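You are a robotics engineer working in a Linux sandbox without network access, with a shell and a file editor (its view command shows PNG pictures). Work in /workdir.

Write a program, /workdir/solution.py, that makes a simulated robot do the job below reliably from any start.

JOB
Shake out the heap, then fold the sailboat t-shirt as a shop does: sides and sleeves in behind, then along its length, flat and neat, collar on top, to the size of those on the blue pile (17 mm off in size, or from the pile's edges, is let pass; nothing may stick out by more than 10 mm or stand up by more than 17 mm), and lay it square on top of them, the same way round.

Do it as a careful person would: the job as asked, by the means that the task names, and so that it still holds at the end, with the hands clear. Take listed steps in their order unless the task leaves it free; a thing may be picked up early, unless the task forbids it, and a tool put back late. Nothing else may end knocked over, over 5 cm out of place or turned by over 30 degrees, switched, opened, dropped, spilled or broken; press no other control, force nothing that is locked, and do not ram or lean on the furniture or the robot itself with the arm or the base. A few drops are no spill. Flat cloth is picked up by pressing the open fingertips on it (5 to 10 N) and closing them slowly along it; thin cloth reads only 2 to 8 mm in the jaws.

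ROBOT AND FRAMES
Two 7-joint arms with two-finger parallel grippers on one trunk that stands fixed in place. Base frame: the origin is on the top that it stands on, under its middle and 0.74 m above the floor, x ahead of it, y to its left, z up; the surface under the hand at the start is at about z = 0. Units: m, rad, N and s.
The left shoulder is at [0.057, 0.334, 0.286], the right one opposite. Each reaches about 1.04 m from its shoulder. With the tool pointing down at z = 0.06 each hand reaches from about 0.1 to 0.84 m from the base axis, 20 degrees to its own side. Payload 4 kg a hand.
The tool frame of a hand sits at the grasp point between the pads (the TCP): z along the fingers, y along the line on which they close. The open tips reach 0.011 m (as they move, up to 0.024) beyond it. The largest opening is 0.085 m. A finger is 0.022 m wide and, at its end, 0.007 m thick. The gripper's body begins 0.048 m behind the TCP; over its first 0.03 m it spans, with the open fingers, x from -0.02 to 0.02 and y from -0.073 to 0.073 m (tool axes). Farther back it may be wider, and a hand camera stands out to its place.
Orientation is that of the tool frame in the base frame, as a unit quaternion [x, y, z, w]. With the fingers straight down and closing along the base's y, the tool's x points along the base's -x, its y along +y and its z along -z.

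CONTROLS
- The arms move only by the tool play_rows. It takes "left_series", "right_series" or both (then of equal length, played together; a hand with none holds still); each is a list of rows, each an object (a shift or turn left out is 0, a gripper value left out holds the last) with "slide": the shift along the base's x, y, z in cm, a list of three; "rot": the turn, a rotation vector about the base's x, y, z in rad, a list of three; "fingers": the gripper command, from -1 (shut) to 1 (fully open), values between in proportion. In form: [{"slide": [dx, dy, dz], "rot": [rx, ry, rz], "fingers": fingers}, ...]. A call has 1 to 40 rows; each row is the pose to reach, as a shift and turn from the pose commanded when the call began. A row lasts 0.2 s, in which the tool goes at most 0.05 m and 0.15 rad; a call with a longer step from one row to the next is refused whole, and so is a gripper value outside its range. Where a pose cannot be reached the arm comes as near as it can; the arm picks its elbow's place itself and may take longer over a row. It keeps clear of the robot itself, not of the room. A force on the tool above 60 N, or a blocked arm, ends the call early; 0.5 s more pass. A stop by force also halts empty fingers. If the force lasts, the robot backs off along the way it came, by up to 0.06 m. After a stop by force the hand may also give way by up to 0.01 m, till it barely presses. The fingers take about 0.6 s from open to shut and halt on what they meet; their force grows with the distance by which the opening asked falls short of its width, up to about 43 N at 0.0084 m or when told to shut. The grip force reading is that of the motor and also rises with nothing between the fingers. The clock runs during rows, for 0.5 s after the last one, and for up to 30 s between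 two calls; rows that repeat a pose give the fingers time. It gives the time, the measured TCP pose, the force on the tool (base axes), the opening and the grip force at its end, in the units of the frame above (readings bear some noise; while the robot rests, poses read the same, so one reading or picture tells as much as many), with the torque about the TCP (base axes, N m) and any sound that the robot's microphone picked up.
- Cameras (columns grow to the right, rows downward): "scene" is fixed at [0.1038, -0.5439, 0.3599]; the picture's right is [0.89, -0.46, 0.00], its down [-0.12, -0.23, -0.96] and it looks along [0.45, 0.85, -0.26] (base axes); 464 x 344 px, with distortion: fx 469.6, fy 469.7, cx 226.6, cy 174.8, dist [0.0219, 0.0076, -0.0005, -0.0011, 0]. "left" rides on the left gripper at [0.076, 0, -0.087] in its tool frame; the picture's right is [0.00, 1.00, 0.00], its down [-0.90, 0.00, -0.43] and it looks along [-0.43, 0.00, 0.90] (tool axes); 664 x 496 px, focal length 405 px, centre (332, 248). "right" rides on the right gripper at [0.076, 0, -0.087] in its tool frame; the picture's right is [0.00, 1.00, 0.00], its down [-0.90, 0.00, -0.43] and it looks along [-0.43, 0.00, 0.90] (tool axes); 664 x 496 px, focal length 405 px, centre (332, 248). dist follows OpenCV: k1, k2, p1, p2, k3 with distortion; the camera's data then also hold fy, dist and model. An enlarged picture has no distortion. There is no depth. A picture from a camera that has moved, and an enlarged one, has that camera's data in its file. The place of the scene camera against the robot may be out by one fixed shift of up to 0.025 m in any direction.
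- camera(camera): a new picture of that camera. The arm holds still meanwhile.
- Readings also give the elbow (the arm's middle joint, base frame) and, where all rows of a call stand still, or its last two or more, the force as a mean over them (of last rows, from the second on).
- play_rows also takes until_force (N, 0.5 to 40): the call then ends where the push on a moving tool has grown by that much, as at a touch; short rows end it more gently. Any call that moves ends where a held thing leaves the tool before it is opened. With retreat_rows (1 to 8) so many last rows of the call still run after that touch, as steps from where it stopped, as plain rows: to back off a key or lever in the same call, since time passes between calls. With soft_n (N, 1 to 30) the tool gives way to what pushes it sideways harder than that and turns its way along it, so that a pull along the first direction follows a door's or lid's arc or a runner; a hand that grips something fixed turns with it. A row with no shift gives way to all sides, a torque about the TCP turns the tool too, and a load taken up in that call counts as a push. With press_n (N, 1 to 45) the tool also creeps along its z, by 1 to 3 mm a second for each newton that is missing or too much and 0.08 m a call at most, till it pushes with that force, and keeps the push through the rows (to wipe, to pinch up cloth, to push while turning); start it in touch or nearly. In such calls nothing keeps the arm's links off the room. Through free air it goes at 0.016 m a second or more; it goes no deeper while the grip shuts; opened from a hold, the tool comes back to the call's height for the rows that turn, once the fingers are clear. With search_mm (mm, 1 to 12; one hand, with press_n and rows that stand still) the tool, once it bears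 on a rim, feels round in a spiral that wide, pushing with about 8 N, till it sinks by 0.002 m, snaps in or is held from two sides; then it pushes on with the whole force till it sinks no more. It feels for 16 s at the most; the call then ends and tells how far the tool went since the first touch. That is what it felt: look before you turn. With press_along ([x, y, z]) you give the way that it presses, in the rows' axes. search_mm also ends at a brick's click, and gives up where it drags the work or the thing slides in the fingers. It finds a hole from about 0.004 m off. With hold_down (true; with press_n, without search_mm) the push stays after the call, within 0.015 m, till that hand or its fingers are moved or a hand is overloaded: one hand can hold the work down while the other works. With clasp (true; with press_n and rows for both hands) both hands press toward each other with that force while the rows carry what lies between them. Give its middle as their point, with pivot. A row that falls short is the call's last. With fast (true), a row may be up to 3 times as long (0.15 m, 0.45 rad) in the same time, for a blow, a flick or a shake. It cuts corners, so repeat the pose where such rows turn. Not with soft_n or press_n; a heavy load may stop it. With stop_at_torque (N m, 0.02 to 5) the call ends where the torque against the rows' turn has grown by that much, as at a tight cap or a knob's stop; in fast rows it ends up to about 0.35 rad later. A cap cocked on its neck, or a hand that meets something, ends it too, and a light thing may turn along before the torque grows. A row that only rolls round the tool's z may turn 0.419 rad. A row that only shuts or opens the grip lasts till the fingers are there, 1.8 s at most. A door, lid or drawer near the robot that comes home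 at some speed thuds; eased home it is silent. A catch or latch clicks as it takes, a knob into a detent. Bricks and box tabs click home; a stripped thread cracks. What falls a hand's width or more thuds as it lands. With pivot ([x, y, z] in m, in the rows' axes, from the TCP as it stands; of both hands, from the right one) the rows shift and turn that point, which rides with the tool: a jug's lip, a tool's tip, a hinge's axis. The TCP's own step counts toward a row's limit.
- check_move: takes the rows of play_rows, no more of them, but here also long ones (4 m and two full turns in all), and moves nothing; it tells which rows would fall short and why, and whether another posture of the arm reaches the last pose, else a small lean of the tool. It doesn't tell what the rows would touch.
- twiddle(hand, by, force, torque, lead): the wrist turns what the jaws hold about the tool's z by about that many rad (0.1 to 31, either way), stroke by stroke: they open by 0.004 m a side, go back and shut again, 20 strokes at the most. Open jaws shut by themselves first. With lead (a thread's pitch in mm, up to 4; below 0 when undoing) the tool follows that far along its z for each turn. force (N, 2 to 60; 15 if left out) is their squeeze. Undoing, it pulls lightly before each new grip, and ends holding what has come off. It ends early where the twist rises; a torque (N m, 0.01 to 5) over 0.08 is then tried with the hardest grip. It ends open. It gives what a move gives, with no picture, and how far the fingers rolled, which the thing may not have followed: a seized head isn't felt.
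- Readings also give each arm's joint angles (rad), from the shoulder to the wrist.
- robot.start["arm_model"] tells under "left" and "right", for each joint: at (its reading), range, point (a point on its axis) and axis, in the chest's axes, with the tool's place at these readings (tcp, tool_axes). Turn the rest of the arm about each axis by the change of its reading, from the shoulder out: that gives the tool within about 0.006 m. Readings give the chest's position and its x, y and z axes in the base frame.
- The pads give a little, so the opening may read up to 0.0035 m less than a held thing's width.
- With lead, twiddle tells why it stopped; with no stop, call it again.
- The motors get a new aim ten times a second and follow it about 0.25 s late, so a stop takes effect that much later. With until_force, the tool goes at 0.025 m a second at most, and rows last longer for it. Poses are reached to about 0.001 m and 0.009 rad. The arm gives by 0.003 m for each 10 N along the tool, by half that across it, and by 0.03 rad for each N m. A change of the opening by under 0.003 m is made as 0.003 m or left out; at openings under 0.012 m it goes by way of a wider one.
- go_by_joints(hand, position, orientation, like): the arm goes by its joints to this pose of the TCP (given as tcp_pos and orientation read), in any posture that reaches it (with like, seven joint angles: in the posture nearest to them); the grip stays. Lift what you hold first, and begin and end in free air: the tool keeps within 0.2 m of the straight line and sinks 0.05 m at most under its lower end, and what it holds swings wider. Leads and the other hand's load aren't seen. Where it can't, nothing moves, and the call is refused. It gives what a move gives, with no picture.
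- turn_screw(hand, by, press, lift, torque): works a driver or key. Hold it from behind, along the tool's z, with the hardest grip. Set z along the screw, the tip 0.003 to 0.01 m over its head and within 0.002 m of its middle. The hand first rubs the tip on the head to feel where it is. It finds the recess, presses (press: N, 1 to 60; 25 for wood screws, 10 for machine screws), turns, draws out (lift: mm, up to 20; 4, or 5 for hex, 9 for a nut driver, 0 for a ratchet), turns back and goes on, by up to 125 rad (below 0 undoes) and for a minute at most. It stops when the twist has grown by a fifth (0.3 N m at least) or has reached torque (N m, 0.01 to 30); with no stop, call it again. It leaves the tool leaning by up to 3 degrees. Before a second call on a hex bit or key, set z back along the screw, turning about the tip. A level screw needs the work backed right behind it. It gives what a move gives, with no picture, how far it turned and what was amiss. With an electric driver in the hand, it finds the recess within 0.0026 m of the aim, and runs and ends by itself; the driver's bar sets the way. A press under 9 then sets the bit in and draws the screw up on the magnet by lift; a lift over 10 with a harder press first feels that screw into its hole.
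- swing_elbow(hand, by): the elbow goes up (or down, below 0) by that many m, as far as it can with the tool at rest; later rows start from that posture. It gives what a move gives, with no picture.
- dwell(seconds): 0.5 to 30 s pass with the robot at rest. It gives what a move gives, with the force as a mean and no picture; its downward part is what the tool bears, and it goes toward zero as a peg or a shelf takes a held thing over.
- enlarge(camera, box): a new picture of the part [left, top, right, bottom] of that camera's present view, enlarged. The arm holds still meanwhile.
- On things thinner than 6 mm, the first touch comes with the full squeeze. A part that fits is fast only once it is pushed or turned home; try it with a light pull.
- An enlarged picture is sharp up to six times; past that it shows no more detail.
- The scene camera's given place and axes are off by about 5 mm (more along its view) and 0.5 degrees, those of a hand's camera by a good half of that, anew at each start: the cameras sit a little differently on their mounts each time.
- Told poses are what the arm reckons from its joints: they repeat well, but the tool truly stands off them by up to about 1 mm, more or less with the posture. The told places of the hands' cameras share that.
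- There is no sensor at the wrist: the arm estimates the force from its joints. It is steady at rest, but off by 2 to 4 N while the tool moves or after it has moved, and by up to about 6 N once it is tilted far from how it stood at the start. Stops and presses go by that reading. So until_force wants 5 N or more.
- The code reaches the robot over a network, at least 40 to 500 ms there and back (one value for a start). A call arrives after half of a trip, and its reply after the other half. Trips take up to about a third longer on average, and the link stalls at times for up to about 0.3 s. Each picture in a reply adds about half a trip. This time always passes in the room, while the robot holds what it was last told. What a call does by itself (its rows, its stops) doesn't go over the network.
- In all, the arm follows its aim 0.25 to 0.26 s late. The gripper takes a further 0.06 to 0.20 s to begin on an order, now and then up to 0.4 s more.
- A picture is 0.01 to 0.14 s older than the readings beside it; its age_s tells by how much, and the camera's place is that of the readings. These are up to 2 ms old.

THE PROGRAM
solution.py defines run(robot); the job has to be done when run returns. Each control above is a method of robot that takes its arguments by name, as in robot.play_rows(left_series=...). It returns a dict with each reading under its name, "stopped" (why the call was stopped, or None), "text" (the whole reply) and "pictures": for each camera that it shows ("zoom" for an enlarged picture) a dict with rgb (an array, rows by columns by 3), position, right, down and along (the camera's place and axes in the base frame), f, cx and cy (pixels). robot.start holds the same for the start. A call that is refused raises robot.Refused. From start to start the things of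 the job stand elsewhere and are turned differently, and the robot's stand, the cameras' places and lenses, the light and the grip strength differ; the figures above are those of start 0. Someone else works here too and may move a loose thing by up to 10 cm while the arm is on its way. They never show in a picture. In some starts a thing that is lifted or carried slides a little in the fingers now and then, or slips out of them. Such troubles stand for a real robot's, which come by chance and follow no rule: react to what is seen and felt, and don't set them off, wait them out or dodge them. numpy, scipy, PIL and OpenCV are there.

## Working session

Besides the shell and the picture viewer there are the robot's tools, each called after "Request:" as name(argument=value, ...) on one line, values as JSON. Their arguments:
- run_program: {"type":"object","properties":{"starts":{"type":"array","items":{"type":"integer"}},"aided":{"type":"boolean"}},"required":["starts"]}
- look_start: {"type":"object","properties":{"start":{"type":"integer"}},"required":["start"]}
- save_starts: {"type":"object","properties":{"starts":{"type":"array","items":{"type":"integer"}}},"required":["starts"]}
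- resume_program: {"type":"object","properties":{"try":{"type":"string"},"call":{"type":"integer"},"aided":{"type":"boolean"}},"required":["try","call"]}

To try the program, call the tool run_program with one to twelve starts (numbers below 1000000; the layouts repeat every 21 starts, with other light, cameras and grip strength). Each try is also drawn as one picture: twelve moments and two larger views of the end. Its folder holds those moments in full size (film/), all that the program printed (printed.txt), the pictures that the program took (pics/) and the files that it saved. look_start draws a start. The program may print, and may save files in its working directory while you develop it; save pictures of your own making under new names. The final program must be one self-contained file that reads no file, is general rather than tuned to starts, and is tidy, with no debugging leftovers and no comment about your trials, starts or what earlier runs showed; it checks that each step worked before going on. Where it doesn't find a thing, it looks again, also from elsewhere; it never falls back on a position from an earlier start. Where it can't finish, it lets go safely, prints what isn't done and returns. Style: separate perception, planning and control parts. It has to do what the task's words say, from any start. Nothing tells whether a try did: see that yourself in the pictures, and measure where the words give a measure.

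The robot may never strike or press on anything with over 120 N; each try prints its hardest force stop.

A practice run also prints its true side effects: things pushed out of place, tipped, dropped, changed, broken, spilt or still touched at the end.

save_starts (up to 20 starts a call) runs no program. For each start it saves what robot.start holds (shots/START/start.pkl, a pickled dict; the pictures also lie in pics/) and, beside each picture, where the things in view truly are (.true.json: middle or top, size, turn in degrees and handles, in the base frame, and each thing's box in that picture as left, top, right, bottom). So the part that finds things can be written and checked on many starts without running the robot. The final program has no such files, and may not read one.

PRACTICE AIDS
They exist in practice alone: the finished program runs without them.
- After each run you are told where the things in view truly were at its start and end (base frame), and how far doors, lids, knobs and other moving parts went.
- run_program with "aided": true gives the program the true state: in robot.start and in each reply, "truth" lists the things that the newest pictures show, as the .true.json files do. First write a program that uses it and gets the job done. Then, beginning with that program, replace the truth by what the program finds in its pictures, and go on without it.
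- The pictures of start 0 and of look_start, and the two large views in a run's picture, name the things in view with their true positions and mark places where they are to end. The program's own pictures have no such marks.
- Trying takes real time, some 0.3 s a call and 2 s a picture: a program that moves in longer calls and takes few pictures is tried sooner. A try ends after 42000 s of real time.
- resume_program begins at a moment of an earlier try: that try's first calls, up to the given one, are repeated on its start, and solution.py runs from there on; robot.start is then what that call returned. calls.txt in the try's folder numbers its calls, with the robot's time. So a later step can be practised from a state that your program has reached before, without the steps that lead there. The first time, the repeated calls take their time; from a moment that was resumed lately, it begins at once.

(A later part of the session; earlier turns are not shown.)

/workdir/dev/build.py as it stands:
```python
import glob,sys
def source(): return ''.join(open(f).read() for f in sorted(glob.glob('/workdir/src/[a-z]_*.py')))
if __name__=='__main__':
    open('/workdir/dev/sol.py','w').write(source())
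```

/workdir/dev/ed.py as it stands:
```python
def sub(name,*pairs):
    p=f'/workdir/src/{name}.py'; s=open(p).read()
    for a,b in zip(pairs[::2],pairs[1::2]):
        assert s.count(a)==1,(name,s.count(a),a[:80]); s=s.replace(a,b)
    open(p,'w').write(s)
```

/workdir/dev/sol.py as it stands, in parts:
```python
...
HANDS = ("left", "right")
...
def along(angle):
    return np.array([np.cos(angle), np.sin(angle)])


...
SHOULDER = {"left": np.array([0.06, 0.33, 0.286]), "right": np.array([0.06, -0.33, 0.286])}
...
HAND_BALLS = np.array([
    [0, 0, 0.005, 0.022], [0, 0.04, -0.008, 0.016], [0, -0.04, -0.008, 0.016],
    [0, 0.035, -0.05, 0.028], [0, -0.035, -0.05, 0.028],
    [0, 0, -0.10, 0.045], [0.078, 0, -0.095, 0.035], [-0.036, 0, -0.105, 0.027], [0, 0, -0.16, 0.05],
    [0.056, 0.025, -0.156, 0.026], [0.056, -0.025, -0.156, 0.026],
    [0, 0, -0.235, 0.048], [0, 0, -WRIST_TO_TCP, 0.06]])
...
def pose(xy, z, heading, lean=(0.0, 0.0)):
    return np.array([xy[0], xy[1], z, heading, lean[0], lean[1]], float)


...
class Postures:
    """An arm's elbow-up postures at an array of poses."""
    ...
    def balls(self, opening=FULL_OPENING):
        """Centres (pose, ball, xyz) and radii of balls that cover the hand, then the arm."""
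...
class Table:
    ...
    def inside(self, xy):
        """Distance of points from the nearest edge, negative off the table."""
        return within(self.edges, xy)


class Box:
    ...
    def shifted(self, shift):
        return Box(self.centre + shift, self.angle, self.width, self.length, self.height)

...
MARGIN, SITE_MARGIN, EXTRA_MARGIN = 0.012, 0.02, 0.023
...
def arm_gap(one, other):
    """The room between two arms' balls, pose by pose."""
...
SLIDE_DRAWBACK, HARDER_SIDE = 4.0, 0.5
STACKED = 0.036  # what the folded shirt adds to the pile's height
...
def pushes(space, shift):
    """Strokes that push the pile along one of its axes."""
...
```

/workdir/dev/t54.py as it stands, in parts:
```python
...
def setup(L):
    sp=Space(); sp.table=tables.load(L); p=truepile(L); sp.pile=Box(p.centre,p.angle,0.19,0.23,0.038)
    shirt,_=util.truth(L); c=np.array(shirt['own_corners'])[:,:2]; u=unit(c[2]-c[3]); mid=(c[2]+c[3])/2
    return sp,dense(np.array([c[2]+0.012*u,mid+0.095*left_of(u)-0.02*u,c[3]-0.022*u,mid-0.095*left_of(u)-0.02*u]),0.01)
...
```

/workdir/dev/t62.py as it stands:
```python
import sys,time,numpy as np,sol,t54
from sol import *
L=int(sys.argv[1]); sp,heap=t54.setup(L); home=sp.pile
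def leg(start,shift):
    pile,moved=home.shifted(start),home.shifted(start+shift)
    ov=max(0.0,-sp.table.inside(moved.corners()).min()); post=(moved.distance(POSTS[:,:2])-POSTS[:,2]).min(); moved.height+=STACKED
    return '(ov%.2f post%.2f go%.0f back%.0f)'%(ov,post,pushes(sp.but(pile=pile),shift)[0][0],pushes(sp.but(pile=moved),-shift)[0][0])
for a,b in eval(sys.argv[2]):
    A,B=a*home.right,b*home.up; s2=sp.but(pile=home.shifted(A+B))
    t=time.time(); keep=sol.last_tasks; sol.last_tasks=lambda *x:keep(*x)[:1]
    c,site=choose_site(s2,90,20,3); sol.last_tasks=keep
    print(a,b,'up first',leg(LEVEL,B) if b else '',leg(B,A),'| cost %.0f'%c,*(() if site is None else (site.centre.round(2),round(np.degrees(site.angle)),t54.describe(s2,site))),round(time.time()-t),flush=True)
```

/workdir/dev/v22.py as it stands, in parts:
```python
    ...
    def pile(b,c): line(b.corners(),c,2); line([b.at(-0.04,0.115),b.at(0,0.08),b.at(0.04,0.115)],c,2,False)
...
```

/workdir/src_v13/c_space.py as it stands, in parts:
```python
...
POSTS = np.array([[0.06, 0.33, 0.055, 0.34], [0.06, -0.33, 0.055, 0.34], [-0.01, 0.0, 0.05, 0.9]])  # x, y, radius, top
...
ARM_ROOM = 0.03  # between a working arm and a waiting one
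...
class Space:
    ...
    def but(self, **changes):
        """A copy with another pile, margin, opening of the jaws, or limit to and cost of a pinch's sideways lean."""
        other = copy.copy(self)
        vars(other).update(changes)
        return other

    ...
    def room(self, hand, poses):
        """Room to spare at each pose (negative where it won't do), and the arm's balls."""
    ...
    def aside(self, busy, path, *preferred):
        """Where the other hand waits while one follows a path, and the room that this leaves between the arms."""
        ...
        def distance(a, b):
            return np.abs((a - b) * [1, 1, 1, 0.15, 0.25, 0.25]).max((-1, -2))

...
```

```bash
cd /workdir/dev; grep -n "def aside" -B1 -A22 ../src/c_space.py; grep -n "PARKS" -A3 ../src/a_base.py | head; sed -n 60,157p ../src/a_base.py
```

```text
186-
187:    def aside(self, busy, path, *preferred):
188-        """Where the other hand waits while one follows a path, and the room that this leaves between the arms."""
189-        options = np.array([*preferred, *self.parks(OTHER[busy])])
190-        waiting, (centres, radii) = Postures(OTHER[busy], options).balls(), Postures(busy, path).balls()
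191-        working = centres.reshape(1, -1, 3), np.tile(radii, len(path))
192-        gaps = arm_gap(waiting, working)
193-        best = np.argmax(np.minimum(gaps, 0.08) + 0.1 * np.minimum(gap_from_above(waiting, working), 0.0))
194-        return options[best], gaps[best]
195-
196-    def way(self, start, goal, margin, seed, apart):
197-        """A list of pairs of poses by which both empty hands get from one pair to another, or None.
198-
199-        Where the straight way is blocked, trees of free ways are grown from both ends until they meet.
200-        With apart, neither arm passes over the other, unless it does so at an end.
201-        """
202-        def overlap(pairs):
203-            return gap_from_above(*(Postures(hand, pairs[:, k]).balls() for k, hand in enumerate(HANDS))) < -OVERLAP
204-
205-        def distance(a, b):
206-            return np.abs((a - b) * [1, 1, 1, 0.15, 0.25, 0.25]).max((-1, -2))
207-
208-        def advance(a, b):
209-            rows = np.linspace(a, b, int(distance(a, b) / 0.02) + 2)


def within(lines, xy):
    """How far points lie on the inner side of the nearest of some lines (normal, distance from the origin); 1 at most."""
    return (lines[:, 2:] - lines[:, :2] @ xy[..., :2].reshape(-1, 2).T).min(0, initial=1.0).reshape(xy.shape[:-1])


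# ----------------------------------------------------------------------------
# The robot's geometry
#
# A hand's pose is [x, y, z, heading, lean x, lean y]: the place of the shut
# fingertips, the direction in which the hand camera stands out, and the tilt
# (rad) that moves the wrist that way from straight above the tips.
# ----------------------------------------------------------------------------

SHOULDER = {"left": np.array([0.06, 0.33, 0.286]), "right": np.array([0.06, -0.33, 0.286])}
UPPER_ARM, FOREARM, WRIST_TO_TCP, TCP_TO_TIP = 0.4208, 0.3143, 0.3095, 0.024
FULL_OPENING = 0.085
HANDY_PLACE = np.array([0.45, 0.0])  # where both hands work most freely
CAMERA_PLACE = np.array([0.076, 0.0, -0.087])
CAMERA_AXES = np.array([[0.0, 1.0, 0.0], [-0.903, 0.0, -0.43], [-0.43, 0.0, 0.903]])
# Balls that cover a hand: x, y, z in the tool frame, and radius.
HAND_BALLS = np.array([
    [0, 0, 0.005, 0.022], [0, 0.04, -0.008, 0.016], [0, -0.04, -0.008, 0.016],
    [0, 0.035, -0.05, 0.028], [0, -0.035, -0.05, 0.028],
    [0, 0, -0.10, 0.045], [0.078, 0, -0.095, 0.035], [-0.036, 0, -0.105, 0.027], [0, 0, -0.16, 0.05],
    [0.056, 0.025, -0.156, 0.026], [0.056, -0.025, -0.156, 0.026],
    [0, 0, -0.235, 0.048], [0, 0, -WRIST_TO_TCP, 0.06]])
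FINGER_BALLS = [1, 2]


def pose(xy, z, heading, lean=(0.0, 0.0)):
    return np.array([xy[0], xy[1], z, heading, lean[0], lean[1]], float)


def tool_frames(poses):
    """TCP positions and orientation matrices of an array of poses."""
    poses = np.atleast_2d(poses)
    c, s, zero = np.cos(poses[:, 3]), np.sin(poses[:, 3]), np.zeros(len(poses))
    upright = np.stack([c, s, zero, s, -c, zero, zero, zero, zero - 1], 1).reshape(-1, 3, 3)
    axes = Rotation.from_rotvec(np.stack([-poses[:, 5], poses[:, 4], zero], 1)).as_matrix() @ upright
    return poses[:, :3] - TCP_TO_TIP * axes[:, :, 2], axes


def pose_of(tcp, axes, near_heading):
    """The pose of a tool frame, with the heading unwound to lie near the one given."""
    back = -axes[:, 2]
    lean = unit(back[:2]) * np.arccos(np.clip(back[2], -1, 1))
    x_axis = Rotation.from_rotvec([lean[1], -lean[0], 0]).apply(axes[:, 0])
    heading = near_heading + wrap(bearing(x_axis) - near_heading)
    return np.r_[tcp + TCP_TO_TIP * axes[:, 2], heading, lean]


class Postures:
    """An arm's elbow-up postures at an array of poses."""

    def __init__(self, hand, poses):
        poses = np.atleast_2d(poses)
        self.hand, shoulder = hand, SHOULDER[hand]
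        self.tcp, self.axes = tool_frames(poses)
        self.wrist = self.tcp - WRIST_TO_TCP * self.axes[:, :, 2]
        reach = self.wrist - shoulder
        span = np.linalg.norm(reach, axis=1)
        self.azimuth = np.arctan2(reach[:, 1], reach[:, 0])
        out = np.stack([np.cos(self.azimuth), np.sin(self.azimuth), 0 * span], 1)
        spread = np.arccos(np.clip((UPPER_ARM ** 2 + span ** 2 - FOREARM ** 2) / (2 * UPPER_ARM * span), -1, 1))
        self.pitch = np.arccos(reach[:, 2] / span) - spread
        self.bend = np.arccos(np.clip((span ** 2 - UPPER_ARM ** 2 - FOREARM ** 2) / (2 * UPPER_ARM * FOREARM), -1, 1))
        self.elbow = shoulder + UPPER_ARM * (np.sin(self.pitch)[:, None] * out + np.cos(self.pitch)[:, None] * UP)
        slope = (self.pitch + self.bend)[:, None]
        across = np.cross(UP, out)
        forearm = np.stack([np.cos(slope) * out - np.sin(slope) * UP, across,
                            np.sin(slope) * out + np.cos(slope) * UP], 1)
        local = forearm @ self.axes
        self.twist = np.arctan2(local[:, 1, 2], local[:, 0, 2])
        self.flex = np.arccos(np.clip(local[:, 2, 2], -1, 1))
        plain_roll = poses[:, 3] - self.azimuth
        self.roll = plain_roll + wrap(np.arctan2(local[:, 2, 1], local[:, 2, 0]) - plain_roll)
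        # Room left to the nearest limit, in metres; a radian counts as 0.2 m.
        self.slack = np.min([span - 0.25, 0.724 - span, 0.2 * (2.0 - self.flex), 0.2 * (self.flex - 0.2),
                             0.2 * (2.85 - np.abs(self.roll)), 0.2 * (2.4 - np.abs(self.azimuth)),
                             0.2 * (2.0 - np.abs(self.twist)), 0.1 * (self.pitch - 0.1)], axis=0)

    def joints(self):
        """Joint angles of the first posture."""
        side = -1 if self.hand == "left" else 1
        return [float(a[0]) for a in (side * self.azimuth, self.pitch, 0 * self.pitch, self.bend,
                                      -side * self.twist, self.flex, side * self.roll)]

    def balls(self, opening=FULL_OPENING):
        """Centres (pose, ball, xyz) and radii of balls that cover the hand, then the arm."""
        places = HAND_BALLS[:, :3].copy()
        places[FINGER_BALLS, 1] *= np.interp(opening, (0.0, FULL_OPENING), (0.18, 1.0))
        hand = self.tcp[:, None] + places @ self.axes.transpose(0, 2, 1)
        shoulder = SHOULDER[self.hand]
        arm = [self.wrist + t * (self.elbow - self.wrist) for t in (0.25, 0.5, 0.75, 1.0)]
        arm += [shoulder + t * (self.elbow - shoulder) for t in (0.75, 0.5, 0.25)]
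        return np.concatenate([hand, np.stack(arm, 1)], 1), np.r_[HAND_BALLS[:, 3], [0.055] * len(arm)]
```

```bash
cd /workdir/dev; grep -n "def parks" -A12 ../src/c_space.py; cat > t63.py <<'E'
import sys,time,numpy as np,sol,t54
from sol import *
def parts(sp,hand,poses):
    arm=Postures(hand,poses); c,r=arm.balls(sp.opening); n=len(HAND_BALLS); P,S=c.transpose(1,0,2),r[:,None]; x,y,z=np.moveaxis(P[:n],-1,0)
    d={'slack':arm.slack.min(),'pitch':arm.pitch.min(),'span':np.linalg.norm(arm.wrist-SHOULDER[hand],axis=1).min(),'floor':(z[3:]-S[3:n]+0.01).min(),'post':min((np.maximum(np.hypot(x-px,y-py)-ra,z-top)-S[:n]).min() for px,py,ra,top in POSTS),'table':(sp.table.inside(P[:n])+0.08).min(),
     'pile':(np.maximum(sp.pile.distance(P[1:n,:2]),z[1:,:2]-sp.pile.height+0.01)-S[1:n]).min(),'aside':sp.aside(hand,poses)[1]-ARM_ROOM}
    return ' '.join(f'{k} {v:.3f}' for k,v in d.items())
for L,a,b in ((16,0.3,-0.05),(16,0.25,-0.05),(5,0.2,-0.15),(5,0.15,-0.15)):
    sp,heap=t54.setup(L); home=sp.pile; moved=home.shifted(a*home.right+b*home.up); moved.height+=STACKED; s=sp.but(pile=moved)
    print(L,a,b,moved.centre.round(2))
    o=pushes(s,-a*home.right)
    for h in HANDS:
        c,mv=[q for q in o if h in q[1]][0]; print('  ',h,round(c),mv[h][1].round(2),parts(s,h,mv[h]))
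E
./py t63.py
```

```text
179:    def parks(self, hand):
180-        """Poses in which a hand waits, the one farthest from the other arm first."""
181-        side = 1 if hand == "left" else -1
182-        poses = np.array([pose(SHOULDER[hand][:2] + reach * along(side * a), z, side * a) for z in (0.17, 0.34)
183-                          for a in (0.6, 0.2, -0.2, -0.45, -0.7, -1.0) for reach in (0.41, 0.34, 0.54)])
184-        room = self.room(hand, poses)[0]
185-        return poses[room >= min(0.01, room.max())]
186-
187-    def aside(self, busy, path, *preferred):
188-        """Where the other hand waits while one follows a path, and the room that this leaves between the arms."""
189-        options = np.array([*preferred, *self.parks(OTHER[busy])])
190-        waiting, (centres, radii) = Postures(OTHER[busy], options).balls(), Postures(busy, path).balls()
191-        working = centres.reshape(1, -1, 3), np.tile(radii, len(path))
16 0.3 -0.05 [0.28 0.24]
   left 331 [ 0.18  0.32 -0.    2.51 -0.4   0.29] slack -0.188 pitch -0.068 span 0.082 floor 0.037 post -0.047 table 0.125 pile 0.037 aside 0.269
   right 76 [ 0.18  0.32 -0.   -0.63 -0.12  0.09] slack 0.024 pitch 0.809 span 0.592 floor 0.050 post -0.038 table 0.168 pile 0.012 aside -0.087
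16 0.25 -0.05 [0.32 0.21]
   left 329 [ 0.22  0.29 -0.    2.51 -0.24  0.18] slack -0.188 pitch -0.253 span 0.082 floor 0.048 post -0.038 table 0.169 pile 0.030 aside 0.259
   right 55 [ 0.22  0.29 -0.   -0.63  0.    0.  ] slack 0.066 pitch 0.805 span 0.593 floor 0.051 post 0.046 table 0.168 pile 0.010 aside -0.026
5 0.2 -0.15 [0.24 0.18]
   left 356 [ 0.16  0.28 -0.    2.27 -0.19  0.23] slack -0.204 pitch -0.413 span 0.050 floor 0.048 post -0.074 table 0.148 pile 0.030 aside 0.284
   right 94 [ 0.16  0.28 -0.   -0.87 -0.1   0.11] slack 0.054 pitch 0.666 span 0.518 floor 0.050 post -0.049 table 0.151 pile 0.012 aside -0.082
5 0.15 -0.15 [0.27 0.14]
   left 355 [ 0.19  0.24 -0.   -0.87 -0.19  0.23] slack -0.203 pitch -0.293 span 0.073 floor 0.048 post -0.048 table 0.155 pile 0.030 aside 0.234
   right 61 [ 0.19  0.24 -0.   -0.87  0.    0.  ] slack 0.052 pitch 0.618 span 0.499 floor 0.051 post 0.041 table 0.156 pile 0.010 aside -0.029
```

```bash
cd /workdir; ls keep/027_start530/pics | head -12; ls keep | tr '\n' ' ' | cut -c1-900; sed -n 196,296p src/c_space.py; grep -n "def travel" -A62 src/e_control.py
```

```text
000_left.json
000_left.png
000_right.json
000_right.png
000_scene.json
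000_scene.png
015_left.json
015_left.png
016_right.json
016_right.png
025_left.json
025_left.png
022_start400 022_start402 022_start404 022_start405 022_start406 022_start409 022_start410 022_start411 022_start416 022_start418 022_start419 022_start426 024_start463 024_start465 024_start468 024_start469 024_start470 024_start473 024_start474 024_start475 024_start479 024_start480 024_start495 024_start501 025_start504 025_start505 025_start506 025_start507 025_start508 025_start509 025_start510 025_start511 025_start512 025_start513 025_start514 025_start515 026_start516 026_start517 026_start518 026_start519 026_start520 026_start521 026_start522 026_start523 026_start524 026_start525 026_start526 026_start527 027_start528 027_start529 027_start530 027_start531 027_start532 027_start533 027_start534 027_start535 027_start536 027_start537 027_start538 027_start539 
    def way(self, start, goal, margin, seed, apart):
        """A list of pairs of poses by which both empty hands get from one pair to another, or None.

        Where the straight way is blocked, trees of free ways are grown from both ends until they meet.
        With apart, neither arm passes over the other, unless it does so at an end.
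        """
        def overlap(pairs):
            return gap_from_above(*(Postures(hand, pairs[:, k]).balls() for k, hand in enumerate(HANDS))) < -OVERLAP

        def distance(a, b):
            return np.abs((a - b) * [1, 1, 1, 0.15, 0.25, 0.25]).max((-1, -2))

        def advance(a, b):
            rows = np.linspace(a, b, int(distance(a, b) / 0.02) + 2)
            needed = np.minimum(tightness + 0.05 * distance(rows[:, None], ends), margin).min(1)
            blocked = np.flatnonzero((self.pair_room(rows) < needed) | (apart and overlap(rows)))
            return rows[max(blocked[0] - 2, 0)] if len(blocked) else b

        def grow(tree, target):
            branch = tree[int(np.argmin(distance(np.array([branch[-1] for branch in tree]), target)))]
            tree.append(branch + [advance(branch[-1], target)])
            return tree[-1]

        ends, random = np.array([start, goal]), np.random.default_rng(seed)
        tightness, apart = self.pair_room(ends) - 0.004, apart and not overlap(ends).any()
        trees, target = ([[start]], [[goal]]), goal
        for attempt in range(1500):
            first = grow(trees[attempt % 2], target)
            second = grow(trees[1 - attempt % 2], first[-1])
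            if second[-1] is first[-1]:
                break
            target = start + random.random((2, 1)).round() * (goal - start)
            moved = random.random((2, 1)) < 0.7
            target = target + moved * random.normal(0, [0.15, 0.15, 0.12, 0.7, 0.25, 0.25], (2, 6))
            target[:, 2] = np.maximum(target[:, 2], ends[:, :, 2].min())
        else:
            return None
        route = (first + second[-2::-1])[::-1 if attempt % 2 else 1]
        for _ in range(2):
            route = [p for a, b in zip(route, route[1:]) for p in np.linspace(a, b, 4)[:-1]] + route[-1:]
            short, k = route[:1], 0
            while k < len(route) - 1:
                k = next((n for n in range(len(route) - 1, k + 1, -1) if advance(route[k], route[n]) is route[n]), k + 1)
                short.append(route[k])
            route = short
        return route

    def step_aside(self, poses, hand):
        """A pose a short way beside a hand's, from which its camera gets a second view."""
        options = [{**poses, hand: poses[hand] + np.r_[BASELINE * along(poses[hand][3] + angle), 0, 0, 0, 0]}
                   for angle in (np.pi / 2, -np.pi / 2, 0.0, np.pi)]
        room = self.pair_room(np.array([[option[name] for name in HANDS] for option in options]))
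        return options[np.argmax(room.clip(max=0.02))][hand]

    def lookouts(self, hand, points, now, height):
        """Poses from which the hand's camera sees the points, best first, with the camera's places."""
        target = (points.min(0) + points.max(0)) / 2
        offsets = [np.zeros(2)] + [r * along(a) for r in (0.1, 0.2, 0.3, 0.42) for a in np.arange(8) * np.pi / 4]
        grid = np.array([[*(target[:2] + offset), height + rise, heading] for offset in offsets
                         for rise in (0.0, 0.06, 0.12, 0.18) for heading in np.arange(-6, 6) * np.pi / 6])
        place = grid[:, :3]
        aim = target - place
        slant = np.arctan2(np.linalg.norm(aim[:, :2], axis=1), -aim[:, 2])
        lean = -SIGHT_TILT * along(grid[:, 3]).T - aim[:, :2] * (slant / (np.linalg.norm(aim[:, :2], axis=1) + 1e-9))[:, None]
        poses = np.column_stack([grid, lean])
        tcp, axes = tool_frames(poses)
        poses[:, :3] += place - (tcp + axes @ CAMERA_PLACE)
        poses[:, 3] -= 2 * np.pi * np.round(Postures(hand, poses).roll / (2 * np.pi))
        room, (centres, radii) = self.room(hand, poses)
        rays = (points[None] - place[:, None]) @ axes @ CAMERA_AXES.T
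        x, y = rays[..., 0] / rays[..., 2], rays[..., 1] / rays[..., 2]
        missed = 1 - ((np.abs(x) < 0.76) & (y > -0.57) & clear_of_fingers(x * 1.05, y + 0.02)).mean(1)
        cost = (10 * missed + (missed > 0) + slant + 1.5 * (place[:, 2] - height) + 0.04 * np.abs(poses[:, 3] - now[3])
                + 0.1 * np.linalg.norm(poses[:, 4:], axis=1) - 0.5 * place[:, 1] * SHOULDER[hand][1] - 5 * room.clip(max=0.03))
        order = [k for k in np.argsort(cost) if room[k] > 0.012]
        return [(cost[k], poses[k], place[k], (centres[k:k + 1], radii)) for k in order]

    def viewpoints(self, points, now, height, pair):
        """Poses for both hands to look at the points, and the hands that look (two, apart, if pair), best first."""
        def hides(place, balls):
            centres, radii = balls[0][0], balls[1]
            rays = points - place
            share = np.clip((centres - place) @ rays.T / (rays ** 2).sum(1), 0, 1)
            distance = np.linalg.norm(place + share[..., None] * rays - centres[:, None], axis=-1)
            return (distance < radii[:, None] + 0.015).any()

        lookouts = {hand: self.lookouts(hand, points, now[hand], height) for hand in HANDS}
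        ranked = sorted(((item, hand) for hand in HANDS for item in lookouts[hand][:40]), key=lambda e: e[0][0])
        for (_, first, place, balls), hand in ranked:
            other = OTHER[hand]
            if pair:
                for _, second, there, its_balls in lookouts[other][:250]:
                    if (np.linalg.norm(there[:2] - place[:2]) > 0.19 and arm_gap(balls, its_balls)[0] > 0.06
                            and not hides(place, its_balls) and not hides(there, balls)):
                        return {hand: first, other: second}, [hand, other]
            else:
                for rest in (now[other], *self.parks(other)):
                    its_balls = Postures(other, rest).balls()
                    if rest[2] > 0.15 and arm_gap(balls, its_balls)[0] > 0.14 and not hides(place, its_balls):
                        return {hand: first, other: rest}, [hand]
        raise Failure("no place to look from was found")
149:    def travel(self, goal, opening, lowest):
150-        """Brings both empty hands to poses, crossing no lower than lowest."""
151-        for attempt, margin in enumerate((0.02, 0.03, 0.01, 0.015)):
152-            self.unwind()
153-            before = dict(self.pose)
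154-            with contextlib.suppress(Blocked):
155-                self.cross(goal, opening, lowest, margin, attempt)
156-                if not self.wound_up():
157-                    return self.raise_elbows(0.05)
158-            if attempt == 1 and all(np.linalg.norm(self.pose[hand][:3] - before[hand][:3]) < 0.02 for hand in HANDS):
159-                self.get_free()
160-        raise Blocked("no free way for the arms was found")
161-
162-    def cross(self, goal, opening, lowest, margin=0.015, attempt=0):
163-        """One try at travel."""
164-        ends = np.array([[poses[hand] for hand in HANDS] for poses in (self.pose, goal)])
165-        clear = ends.copy()
166-        clear[..., 2] = np.maximum(clear[..., 2], lowest)
167-        route = self.space.way(*clear, margin, attempt, apart=attempt < 3)
168-        if route is None:
169-            raise Blocked("no free way for the arms was found")
170-        route = np.array([ends[0], *route, ends[1]])
171-        moving = np.abs(np.diff(route, axis=0)).max((1, 2)) > 0.003
172-        moving[-1] |= not moving.any()
173-        self.follow({hand: route[1:][moving, k] for k, hand in enumerate(HANDS)}, 0.045, [opening] * moving.sum())
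174-
175-    def make_ready(self, move, opening, lowest):
176-        """Brings the hands to the start of a move, and one that has no part in it out of the way."""
177-        goal = {hand: path[0] for hand, path in move.items()}
178-        for idle in set(HANDS) - set(move):
179-            here = [self.pose[idle]] if self.pose[idle][2] > 0.15 else []
180-            goal[idle] = self.space.aside(OTHER[idle], move[OTHER[idle]], *here)[0]
181-        self.travel(goal, opening, lowest)
182-
183-    def wound_up(self):
184-        """The hands whose upper arm leans back or is turned far round, which brings the shoulder to its limits."""
185-        joints = {hand: self.reply[f"{hand}_joint angles"] for hand in HANDS}
186-        return [hand for hand in HANDS if joints[hand][1] < -0.15 or abs(joints[hand][2]) > 1.7]
187-
188-    def up_high(self, hand):
189-        return raised(self.pose[hand], max(0.22 - self.pose[hand][2], 0.0))
190-
191-    def go_home(self, hand):
192-        """Takes an arm by its joints to the usual posture, if its hand is high enough for that."""
193-        arm = Postures(hand, pose([0.42, 0.55 * SHOULDER[hand][1]], 0.3, 0.0))
194-        if self.pose[hand][2] > 0.13:
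195-            with contextlib.suppress(self.robot.Refused):
196-                self.read(self.robot.go_by_joints(hand=hand, position=arm.tcp[0].tolist(), like=arm.joints(),
197-                                                  orientation=Rotation.from_matrix(arm.axes[0]).as_quat().tolist()))
198-
199-    def unwind(self):
200-        for hand in self.wound_up():
201-            with contextlib.suppress(Blocked):
202-                self.cross({hand: self.up_high(hand), OTHER[hand]: self.space.parks(OTHER[hand])[0]}, FULL_OPENING, 0.14)
203-            self.go_home(hand)
204-
205-    def get_free(self):
206-        """Where an arm cannot even rise, takes both home by their joints, that one last."""
207-        stuck = {hand: self.out_of_reach({hand: raised(self.pose[hand][None], 0.03)})[0] for hand in HANDS}
208-        for hand in sorted(HANDS, key=stuck.get) if any(stuck.values()) else ():
209-            with contextlib.suppress(Blocked):
210-                self.follow({hand: self.up_high(hand)[None]}, regardless=True)
211-            self.go_home(hand)
```

```bash
cd /workdir; python3 - <<'E'
import cv2,glob,numpy as np
rows=[]
for d in ('027_start530','026_start520','026_start524','027_start535'):
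    f=sorted(glob.glob(f'keep/{d}/pics/*_left.png'))[1:3]+[f'keep/{d}/pics/000_scene.png']
    rows.append(np.vstack([cv2.resize(cv2.imread(x),(400,300)) for x in f]))
cv2.imwrite('view/a.png',np.hstack(rows))
E
cd dev; cat > t64.py <<'E'
import sys,time,numpy as np,sol,t54
from sol import *
for L,a,b in ((16,0.25,-0.05),(16,0.3,-0.05),(5,0.15,-0.15),(5,0.15,-0.1),(10,0.3,0)):
    sp,heap=t54.setup(L); home=sp.pile; moved=home.shifted(a*home.right+b*home.up); moved.height+=STACKED; s=sp.but(pile=moved)
    c,mv=[q for q in pushes(s,-a*home.right) if 'right' in q[1]][0]; path=mv['right']; cen,rad=Postures('right',path).balls(); W=cen.reshape(1,-1,3),np.tile(rad,len(path))
    print(L,a,b)
    for az in (0.2,0.6,1.0,1.4,1.8,2.2):
        o=[]
        for z,reach,ln in ((0.34,0.3,0),(0.45,0.3,0),(0.45,0.22,0.3)):
            p=pose(SHOULDER['left'][:2]+reach*along(az),z,az,ln*along(az)); P=Postures('left',p); B=P.balls()
            o.append('gap %.3f out %.2f slack %.3f'%(arm_gap(B,W)[0],-s.table.inside(B[0][0,:13]).min(),P.slack[0]))
        print('  ',az,' | '.join(o))
E
./py t64.py
```

```text
16 0.25 -0.05
   0.2 gap 0.054 out 0.07 slack -0.013 | gap 0.054 out 0.07 slack -0.011 | gap 0.020 out 0.04 slack -0.014
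   0.6 gap 0.056 out 0.13 slack -0.013 | gap 0.054 out 0.13 slack -0.011 | gap 0.049 out 0.08 slack -0.014
   1.0 gap 0.054 out 0.13 slack -0.013 | gap 0.053 out 0.13 slack -0.011 | gap 0.051 out 0.08 slack -0.014
   1.4 gap 0.052 out 0.07 slack -0.013 | gap 0.052 out 0.07 slack -0.011 | gap 0.053 out 0.05 slack -0.014
   1.8 gap 0.049 out 0.17 slack -0.013 | gap 0.051 out 0.17 slack -0.011 | gap 0.055 out 0.15 slack -0.014
   2.2 gap 0.047 out 0.25 slack -0.013 | gap 0.050 out 0.25 slack -0.011 | gap 0.056 out 0.21 slack -0.014
16 0.3 -0.05
   0.2 gap -0.020 out 0.07 slack -0.013 | gap -0.023 out 0.07 slack -0.011 | gap -0.029 out 0.04 slack -0.014
   0.6 gap -0.020 out 0.13 slack -0.013 | gap -0.023 out 0.13 slack -0.011 | gap -0.029 out 0.08 slack -0.014
   1.0 gap -0.021 out 0.13 slack -0.013 | gap -0.023 out 0.13 slack -0.011 | gap -0.028 out 0.08 slack -0.014
   1.4 gap -0.023 out 0.07 slack -0.013 | gap -0.024 out 0.07 slack -0.011 | gap -0.026 out 0.05 slack -0.014
   1.8 gap -0.025 out 0.17 slack -0.013 | gap -0.025 out 0.17 slack -0.011 | gap -0.025 out 0.15 slack -0.014
   2.2 gap -0.027 out 0.25 slack -0.013 | gap -0.026 out 0.25 slack -0.011 | gap -0.023 out 0.21 slack -0.014
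5 0.15 -0.15
   0.2 gap 0.052 out 0.17 slack -0.013 | gap 0.050 out 0.17 slack -0.011 | gap 0.045 out 0.14 slack -0.014
   0.6 gap 0.050 out 0.23 slack -0.013 | gap 0.049 out 0.23 slack -0.011 | gap 0.046 out 0.18 slack -0.014
   1.0 gap 0.048 out 0.23 slack -0.013 | gap 0.048 out 0.23 slack -0.011 | gap 0.048 out 0.18 slack -0.014
   1.4 gap 0.046 out 0.17 slack -0.013 | gap 0.047 out 0.17 slack -0.011 | gap 0.050 out 0.15 slack -0.014
   1.8 gap 0.044 out 0.26 slack -0.013 | gap 0.046 out 0.26 slack -0.011 | gap 0.052 out 0.23 slack -0.014
   2.2 gap 0.042 out 0.30 slack -0.013 | gap 0.046 out 0.30 slack -0.011 | gap 0.053 out 0.25 slack -0.014
5 0.15 -0.1
   0.2 gap 0.046 out 0.17 slack -0.013 | gap 0.044 out 0.17 slack -0.011 | gap 0.041 out 0.14 slack -0.014
   0.6 gap 0.044 out 0.23 slack -0.013 | gap 0.043 out 0.23 slack -0.011 | gap 0.043 out 0.18 slack -0.014
   1.0 gap 0.041 out 0.23 slack -0.013 | gap 0.042 out 0.23 slack -0.011 | gap 0.045 out 0.18 slack -0.014
   1.4 gap 0.039 out 0.17 slack -0.013 | gap 0.042 out 0.17 slack -0.011 | gap 0.047 out 0.15 slack -0.014
   1.8 gap 0.038 out 0.26 slack -0.013 | gap 0.041 out 0.26 slack -0.011 | gap 0.048 out 0.23 slack -0.014
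   2.2 gap 0.037 out 0.30 slack -0.013 | gap 0.041 out 0.30 slack -0.011 | gap 0.048 out 0.25 slack -0.014
10 0.3 0
   0.2 gap 0.012 out 0.07 slack -0.013 | gap 0.045 out 0.07 slack -0.011 | gap -0.020 out 0.04 slack -0.014
   0.6 gap 0.083 out 0.13 slack -0.013 | gap 0.084 out 0.13 slack -0.011 | gap 0.044 out 0.08 slack -0.014
   1.0 gap 0.084 out 0.13 slack -0.013 | gap 0.083 out 0.13 slack -0.011 | gap 0.079 out 0.08 slack -0.014
   1.4 gap 0.082 out 0.07 slack -0.013 | gap 0.082 out 0.07 slack -0.011 | gap 0.081 out 0.05 slack -0.014
   1.8 gap 0.080 out 0.16 slack -0.013 | gap 0.081 out 0.16 slack -0.011 | gap 0.083 out 0.14 slack -0.014
   2.2 gap 0.078 out 0.25 slack -0.013 | gap 0.080 out 0.25 slack -0.011 | gap 0.085 out 0.21 slack -0.014
```

View /workdir/view/a.png

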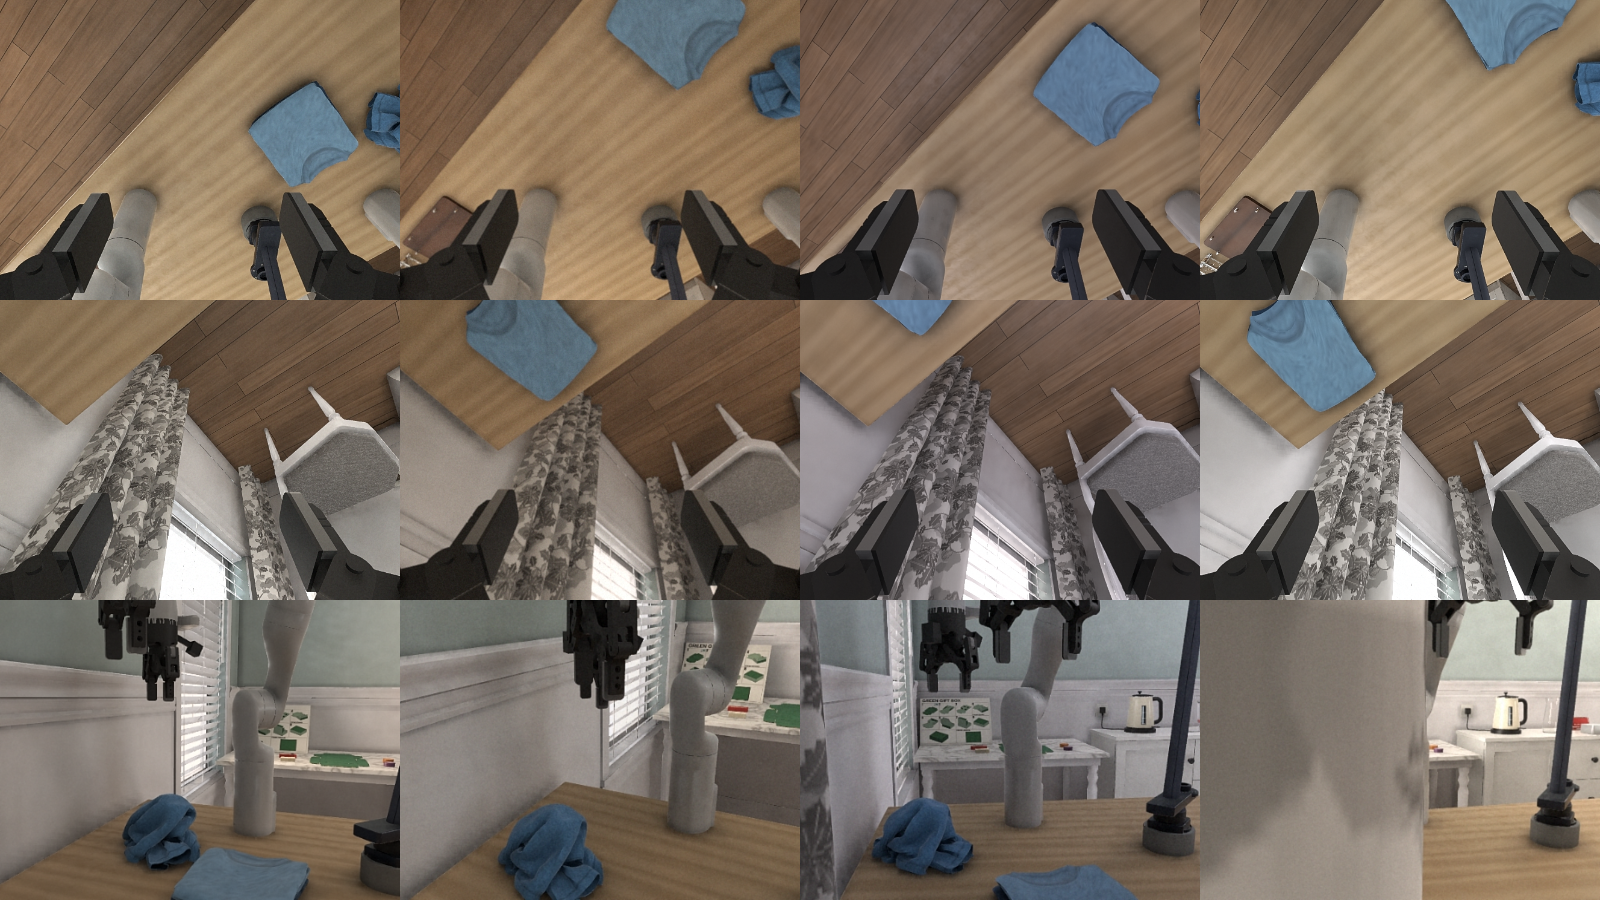

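```bash
cd /workdir/dev; cat > e10.py <<'E'
from ed import sub
sub('c_space',
"""ARM_ROOM = 0.03 """, """OVERHANG, LEEWAY = 0.08, 0.2  # how far a hand goes past the table's edge; and farther at need, high up and away from walls
ARM_ROOM = 0.03 """,
"""        self.margin = MARGIN
""", """        self.margin, self.leeway = MARGIN, 0.0
""",
"""A copy with another pile, margin, opening of the jaws, or limit to and cost of a pinch's sideways lean.""",
"""A copy with another pile, margin, leeway, opening of the jaws, or limit to and cost of a pinch's sideways lean.""",
"""            room.append(self.table.inside(places[:n]) + 0.08)
""", """            leeway = self.leeway and self.leeway * np.clip(np.minimum(z - 0.1, walls[:n] - 0.25) / 0.2, 0, 1)
            room.append(self.table.inside(places[:n]) + OVERHANG + leeway)
""")
sub('d_plan',
"""SLIDE_DRAWBACK, HARDER_SIDE = 4.0, 0.5""", """SLIDE_DRAWBACK, LEEWAY_DRAWBACK, HARDER_SIDE = 4.0, 10.0, 0.5""",
"""def detours(space, heap):""", '''def push_back_effort(space, shift):
    """The cost of a push that brings the pile back, and the leeway that the waiting arm needs for it."""
    plain = pushes(space.but(leeway=0.0), shift)[0][0]
    wide = LEEWAY_DRAWBACK + pushes(space.but(leeway=LEEWAY), shift)[0][0] if plain > LEEWAY_DRAWBACK else np.inf
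    return min((plain, 0.0), (wide, LEEWAY))


def detours(space, heap):''',
"""pushes(space.but(pile=moved), -shift)[0][0])""", """push_back_effort(space.but(pile=moved), -shift)[0])""")
E
python e10.py; python build.py; (timeout 570 ./py t54.py w 16 > /tmp/a16.txt 2>&1 &); timeout 570 ./py t54.py w 5; sleep 20; cat /tmp/a16.txt
```

```text
L5 cpu 205+24 push [ 0.1  -0.05] 2 cost 87.1 site [ 0.41 -0.19] 40  lay 1.2 -1:25.8(in0 sk0.0 ln0.0|0.0 0.3) slide 0.07 +1:8.0(in0 sk0.6 ln0.3|-0.0 0.1) len 6.6 stk 5.9
```

```bash
cd /workdir/dev; cat /tmp/a16.txt; sed -i 's/pushes(sp.but(pile=moved),-shift)\[0\]\[0\])/push_back_effort(sp.but(pile=moved),-shift)[0])/; s/sol.last_tasks=lambda \*x:keep(\*x)\[:1\]/pass/' t62.py; (timeout 280 ./py t62.py 5 "[(0.15,-0.1),(0.15,-0.15),(0.15,-0.05),(0.1,-0.1)]" > /tmp/a5.txt 2>&1 &); timeout 280 ./py t62.py 16 "[(0.2,-0.05),(0.25,-0.05),(0.25,0)]"; sleep 25; cat /tmp/a5.txt /tmp/a16.txt
```

```text
0.2 -0.05 up first (ov0.01 post0.34 go0 back6) (ov0.00 post0.18 go2 back15) | cost 75 [ 0.39 -0.17] 20  lay 25.0 -1:7.5(in0 sk0.6 ln0.2|-0.0 0.1) slide 0.0 +1:13.0(in-0 sk-0.6 ln0.4|0.0 0.2) len 6.9 stk 2.7 36
0.25 -0.05 up first (ov0.01 post0.34 go0 back6) (ov0.00 post0.13 go2 back28) | cost 32 [ 0.41 -0.12] 20  lay 2.0 -1:1.6(in0 sk-0.0 ln0.0|-0.0 0.0) slide 0.0 +1:8.1(in-0 sk-0.3 ln0.4|0.0 0.1) len 8.4 stk 2.6 22
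0.25 0 up first  (ov0.00 post0.13 go0 back21) | cost 43 [ 0.45 -0.12] 40  lay 1.4 -1:5.4(in0 sk0.6 ln0.2|0.0 0.1) slide 0.07 +1:4.4(in0 sk-0.3 ln0.2|-0.0 0.0) len 3.6 stk 4.6 29
0.15 -0.1 up first (ov0.00 post0.14 go5 back1) (ov0.00 post0.09 go0 back23) | cost 61 [ 0.41 -0.17] 40  lay 1.2 -1:10.4(in0 sk0.6 ln0.1|0.0 0.3) slide 0.07 +1:6.8(in0 sk-0.3 ln0.3|-0.0 0.1) len 6.9 stk 6.9 35
0.15 -0.15 up first (ov0.00 post0.18 go5 back4) (ov0.00 post0.13 go0 back38) | cost 58 [ 0.41 -0.17] 40  lay 1.2 -1:10.4(in0 sk0.6 ln0.1|0.0 0.3) slide 0.07 +1:6.8(in0 sk-0.3 ln0.3|-0.0 0.1) len 6.9 stk 4.7 35
0.15 -0.05 up first (ov0.00 post0.11 go5 back0) (ov0.00 post0.04 go0 back15) | cost 90 17
0.1 -0.1 up first (ov0.00 post0.14 go5 back1) (ov0.00 post0.10 go0 back5) | cost 90 13
L16 cpu 275+33 push [0.25 0.  ] 1 cost 35.9 site [ 0.43 -0.13] 30  lay 1.6 -1:1.2(in0 sk0.0 ln0.0|0.0 0.1) slide 0.07 +1:4.0(in0 sk-0.0 ln0.3|-0.0 0.1) len 4.9 stk 4.4
```

```bash
cd /workdir/dev; cat > e11.py <<'E'
from ed import sub
sub('d_plan',
"""        return (2 + 10 * np.linalg.norm(shift) + 100 * overhang + 4 * on_heap
                + pushes(space.but(pile=pile), shift)[0][0] + push_back_effort(space.but(pile=moved), -shift)[0])
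""", """        efforts = pushes(space.but(pile=pile), shift)[0][0], push_back_effort(space.but(pile=moved), -shift)[0]
        return 2 + 10 * np.linalg.norm(shift) + 100 * overhang + 4 * on_heap + sum(efforts) if max(efforts) < 27 else np.inf
""",
"legs.get(key, (30,))", "legs.get(key, (38,))")
E
python e11.py; python build.py; (timeout 900 ./py t54.py w 5 20 > /tmp/a5.txt 2>&1 &)
cd /workdir; grep -E "^SEEN" runs/027_start530/log.txt | tail -9 | tr '\n' ';'; python3 - <<'E'
import cv2,glob,numpy as np
f=[x for x in sorted(glob.glob('keep/027_start530/pics/*.png')) if 'zoom' in x and int(x.split('/')[-1][:3])>205]
print([x.split('/')[-1] for x in f])
ims=[cv2.resize(cv2.imread(x),(500,375)) for x in f[:9]]; ims+=[ims[0]*0]*(-len(ims)%3)
cv2.imwrite('view/a.png',np.vstack([np.hstack(ims[i:i+3]) for i in range(0,len(ims),3)]))
E
```

```text
SEEN 210 True 0.047 True;SEEN 214 True 0.0495 True;SEEN 238 True 0.1035 True;SEEN 264 True 0.1128 False;SEEN 288 True 0.1153 False;SEEN 309 True 0.118 False;SEEN 331 True 0.1208 False;SEEN 353 True 0.1222 False;SEEN 374 True 0.1236 False;['214_zoom.png', '232_zoom.png', '236_zoom.png', '242_zoom.png', '246_zoom.png', '272_zoom.png', '300_zoom.png', '325_zoom.png', '348_zoom.png', '371_zoom.png', '394_zoom.png', '416_zoom.png', '451_zoom.png', '455_zoom.png', '464_zoom.png', '468_zoom.png']
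```

View /workdir/view/a.png

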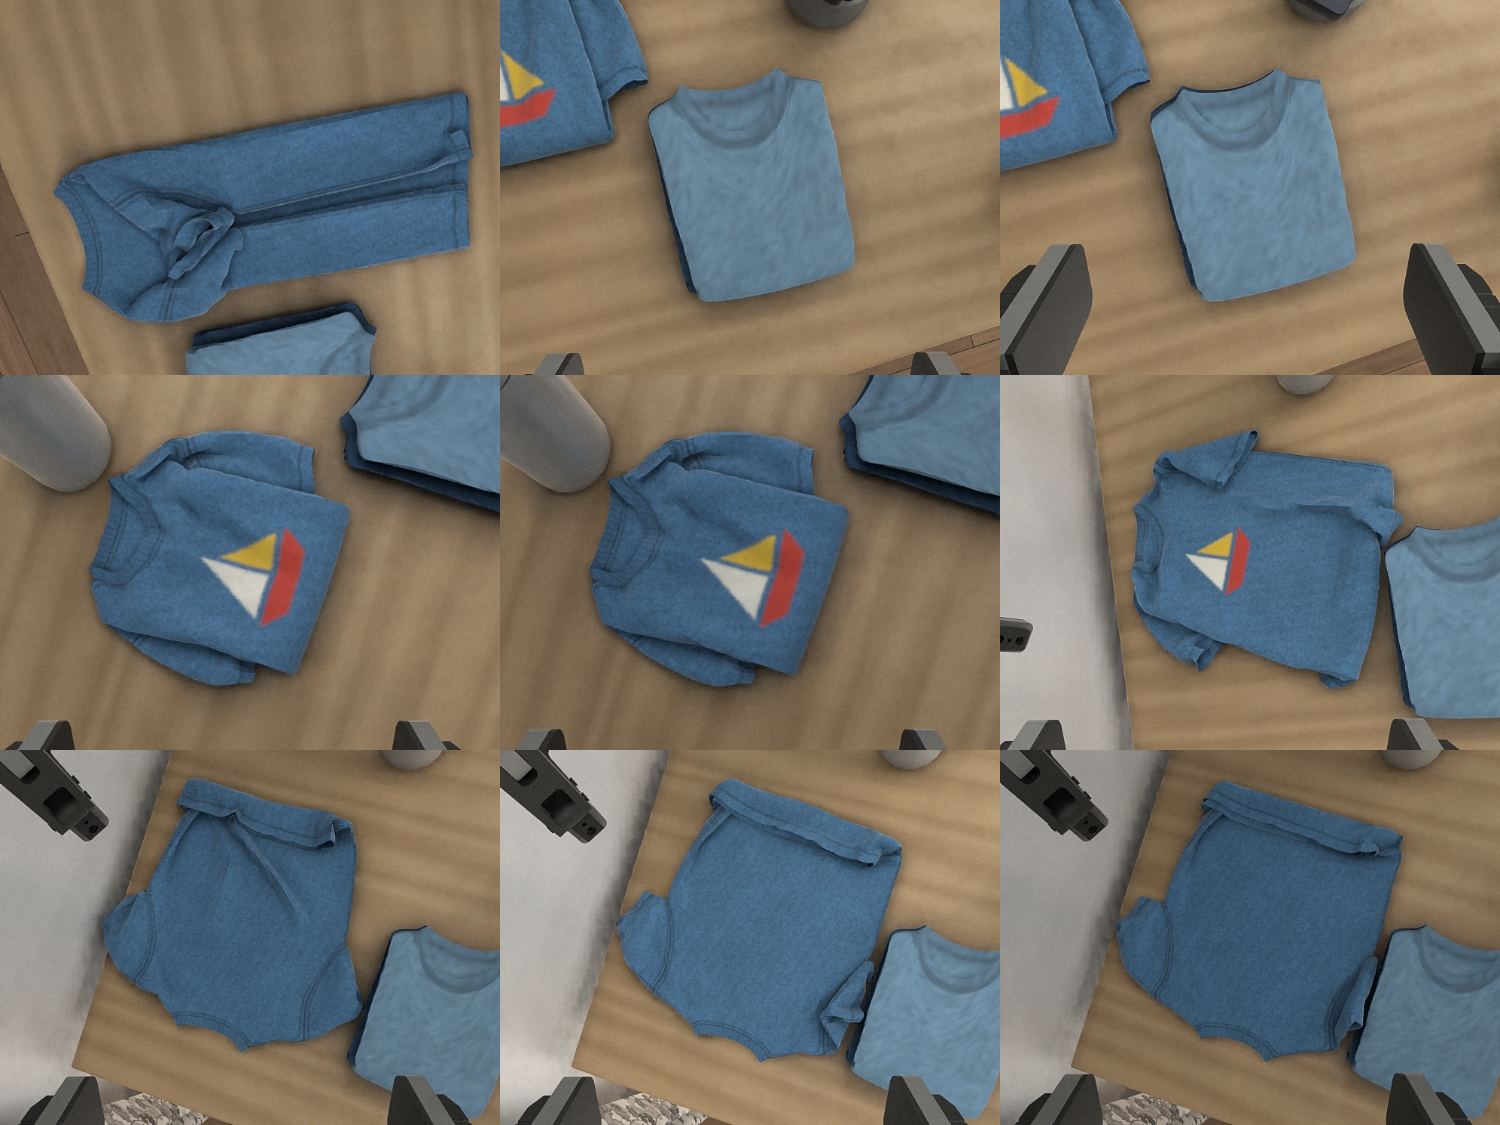

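```bash
cd /workdir; for f in $(grep -l "^FLAT False" runs/0[12]*/log.txt 2>/dev/null); do echo $(echo $f | cut -c6-17) $(grep -E "^(FLAT|OPEN|Start)" $f | awk '{ if ($1=="FLAT") printf "%s:%s/%s ", substr($2,1,1),$3,$4; else printf "%s ", $1}'); done; grep -n "def find_hem" -A32 src/b_perception.py; cat /tmp/a5.txt
```

```text
022_start405 T:0.322/0.424 Starting OPEN OPEN OPEN F:0.387/0.397
022_start411 T:0.329/0.436 Starting OPEN OPEN OPEN F:0.278/0.42 F:0.299/0.43 T:0.317/0.423
022_start416 T:0.325/0.437 Starting OPEN OPEN F:0.371/0.432 F:0.311/0.395
027_start529 F:0.312/0.413 T:0.315/0.426
027_start530 T:0.323/0.438 Starting OPEN F:0.298/0.372 F:0.308/0.386 F:0.32/0.385
379:def find_hem(cloth):
380-    """A straight edge as wide as the shirt, with square corners: those corners and the way from it into the cloth."""
381-    found = []
382-    for angle in np.radians(np.arange(0, 360, 10)):
383-        up = along(angle)
384-        right, left = (corner_of(cloth, side * left_of(up) - up, 0.0) for side in (-1, 1))
385-        width = np.linalg.norm(right - left)
386-        frame = Box((right + left) / 2, bearing(left_of(right - left)), 0, 0)
387-        if abs(wrap(frame.angle - angle)) > 0.15 or not SHIRT_WIDTH - 0.06 < width < SHIRT_WIDTH + 0.03:
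388-            continue
389-        hem = [cloth.edge(frame.at(x, 0.05), -frame.up) - 0.05 for x in np.linspace(-0.11, 0.11, 9)]
390-        sides = np.array([cloth.reaches(frame, side, (0.04, 0.07, 0.1)) for side in (1, -1)]) - width / 2
391-        found.append((np.abs(hem).mean() + 0.5 * np.abs(sides).mean(), frame))
392-    misfit, frame = min(found, key=lambda item: item[0], default=(1.0, None))
393-    if misfit > 0.031:
394-        return None
395-    return [corner_of(cloth, side * frame.right - frame.up, 0.008) for side in (1, -1)], frame.up
396-
397-
398-def fit_body(cloth, near_angle, straight=0.19):
399-    """A shirt that lies flat, as a Box from hem to collar; its sides are straight up to that far from the hem."""
400-    angle = near_angle
401-    for _ in range(4):
402-        frame = Box(cloth.centre, angle, 0, 0)
403-        x, y = frame.local(cloth.outline).T
404-        hem = np.median(y[(np.abs(x) < 0.07) & (y < 0)])
405-        heights = hem + np.linspace(0.03, straight, 17)
406-        right, left = (cloth.reaches(frame, side, heights) for side in (1, -1))
407-        angle -= np.arctan(stats.theilslopes((right - left) / 2, heights)[0])
408-    middle = np.median(right - left) / 2
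409-    top = y[np.abs(x - middle) < 0.08].max()
410-    return Box(frame.at(middle, (hem + top) / 2), frame.angle, np.median(right + left), top - hem + CELL)
411-
```

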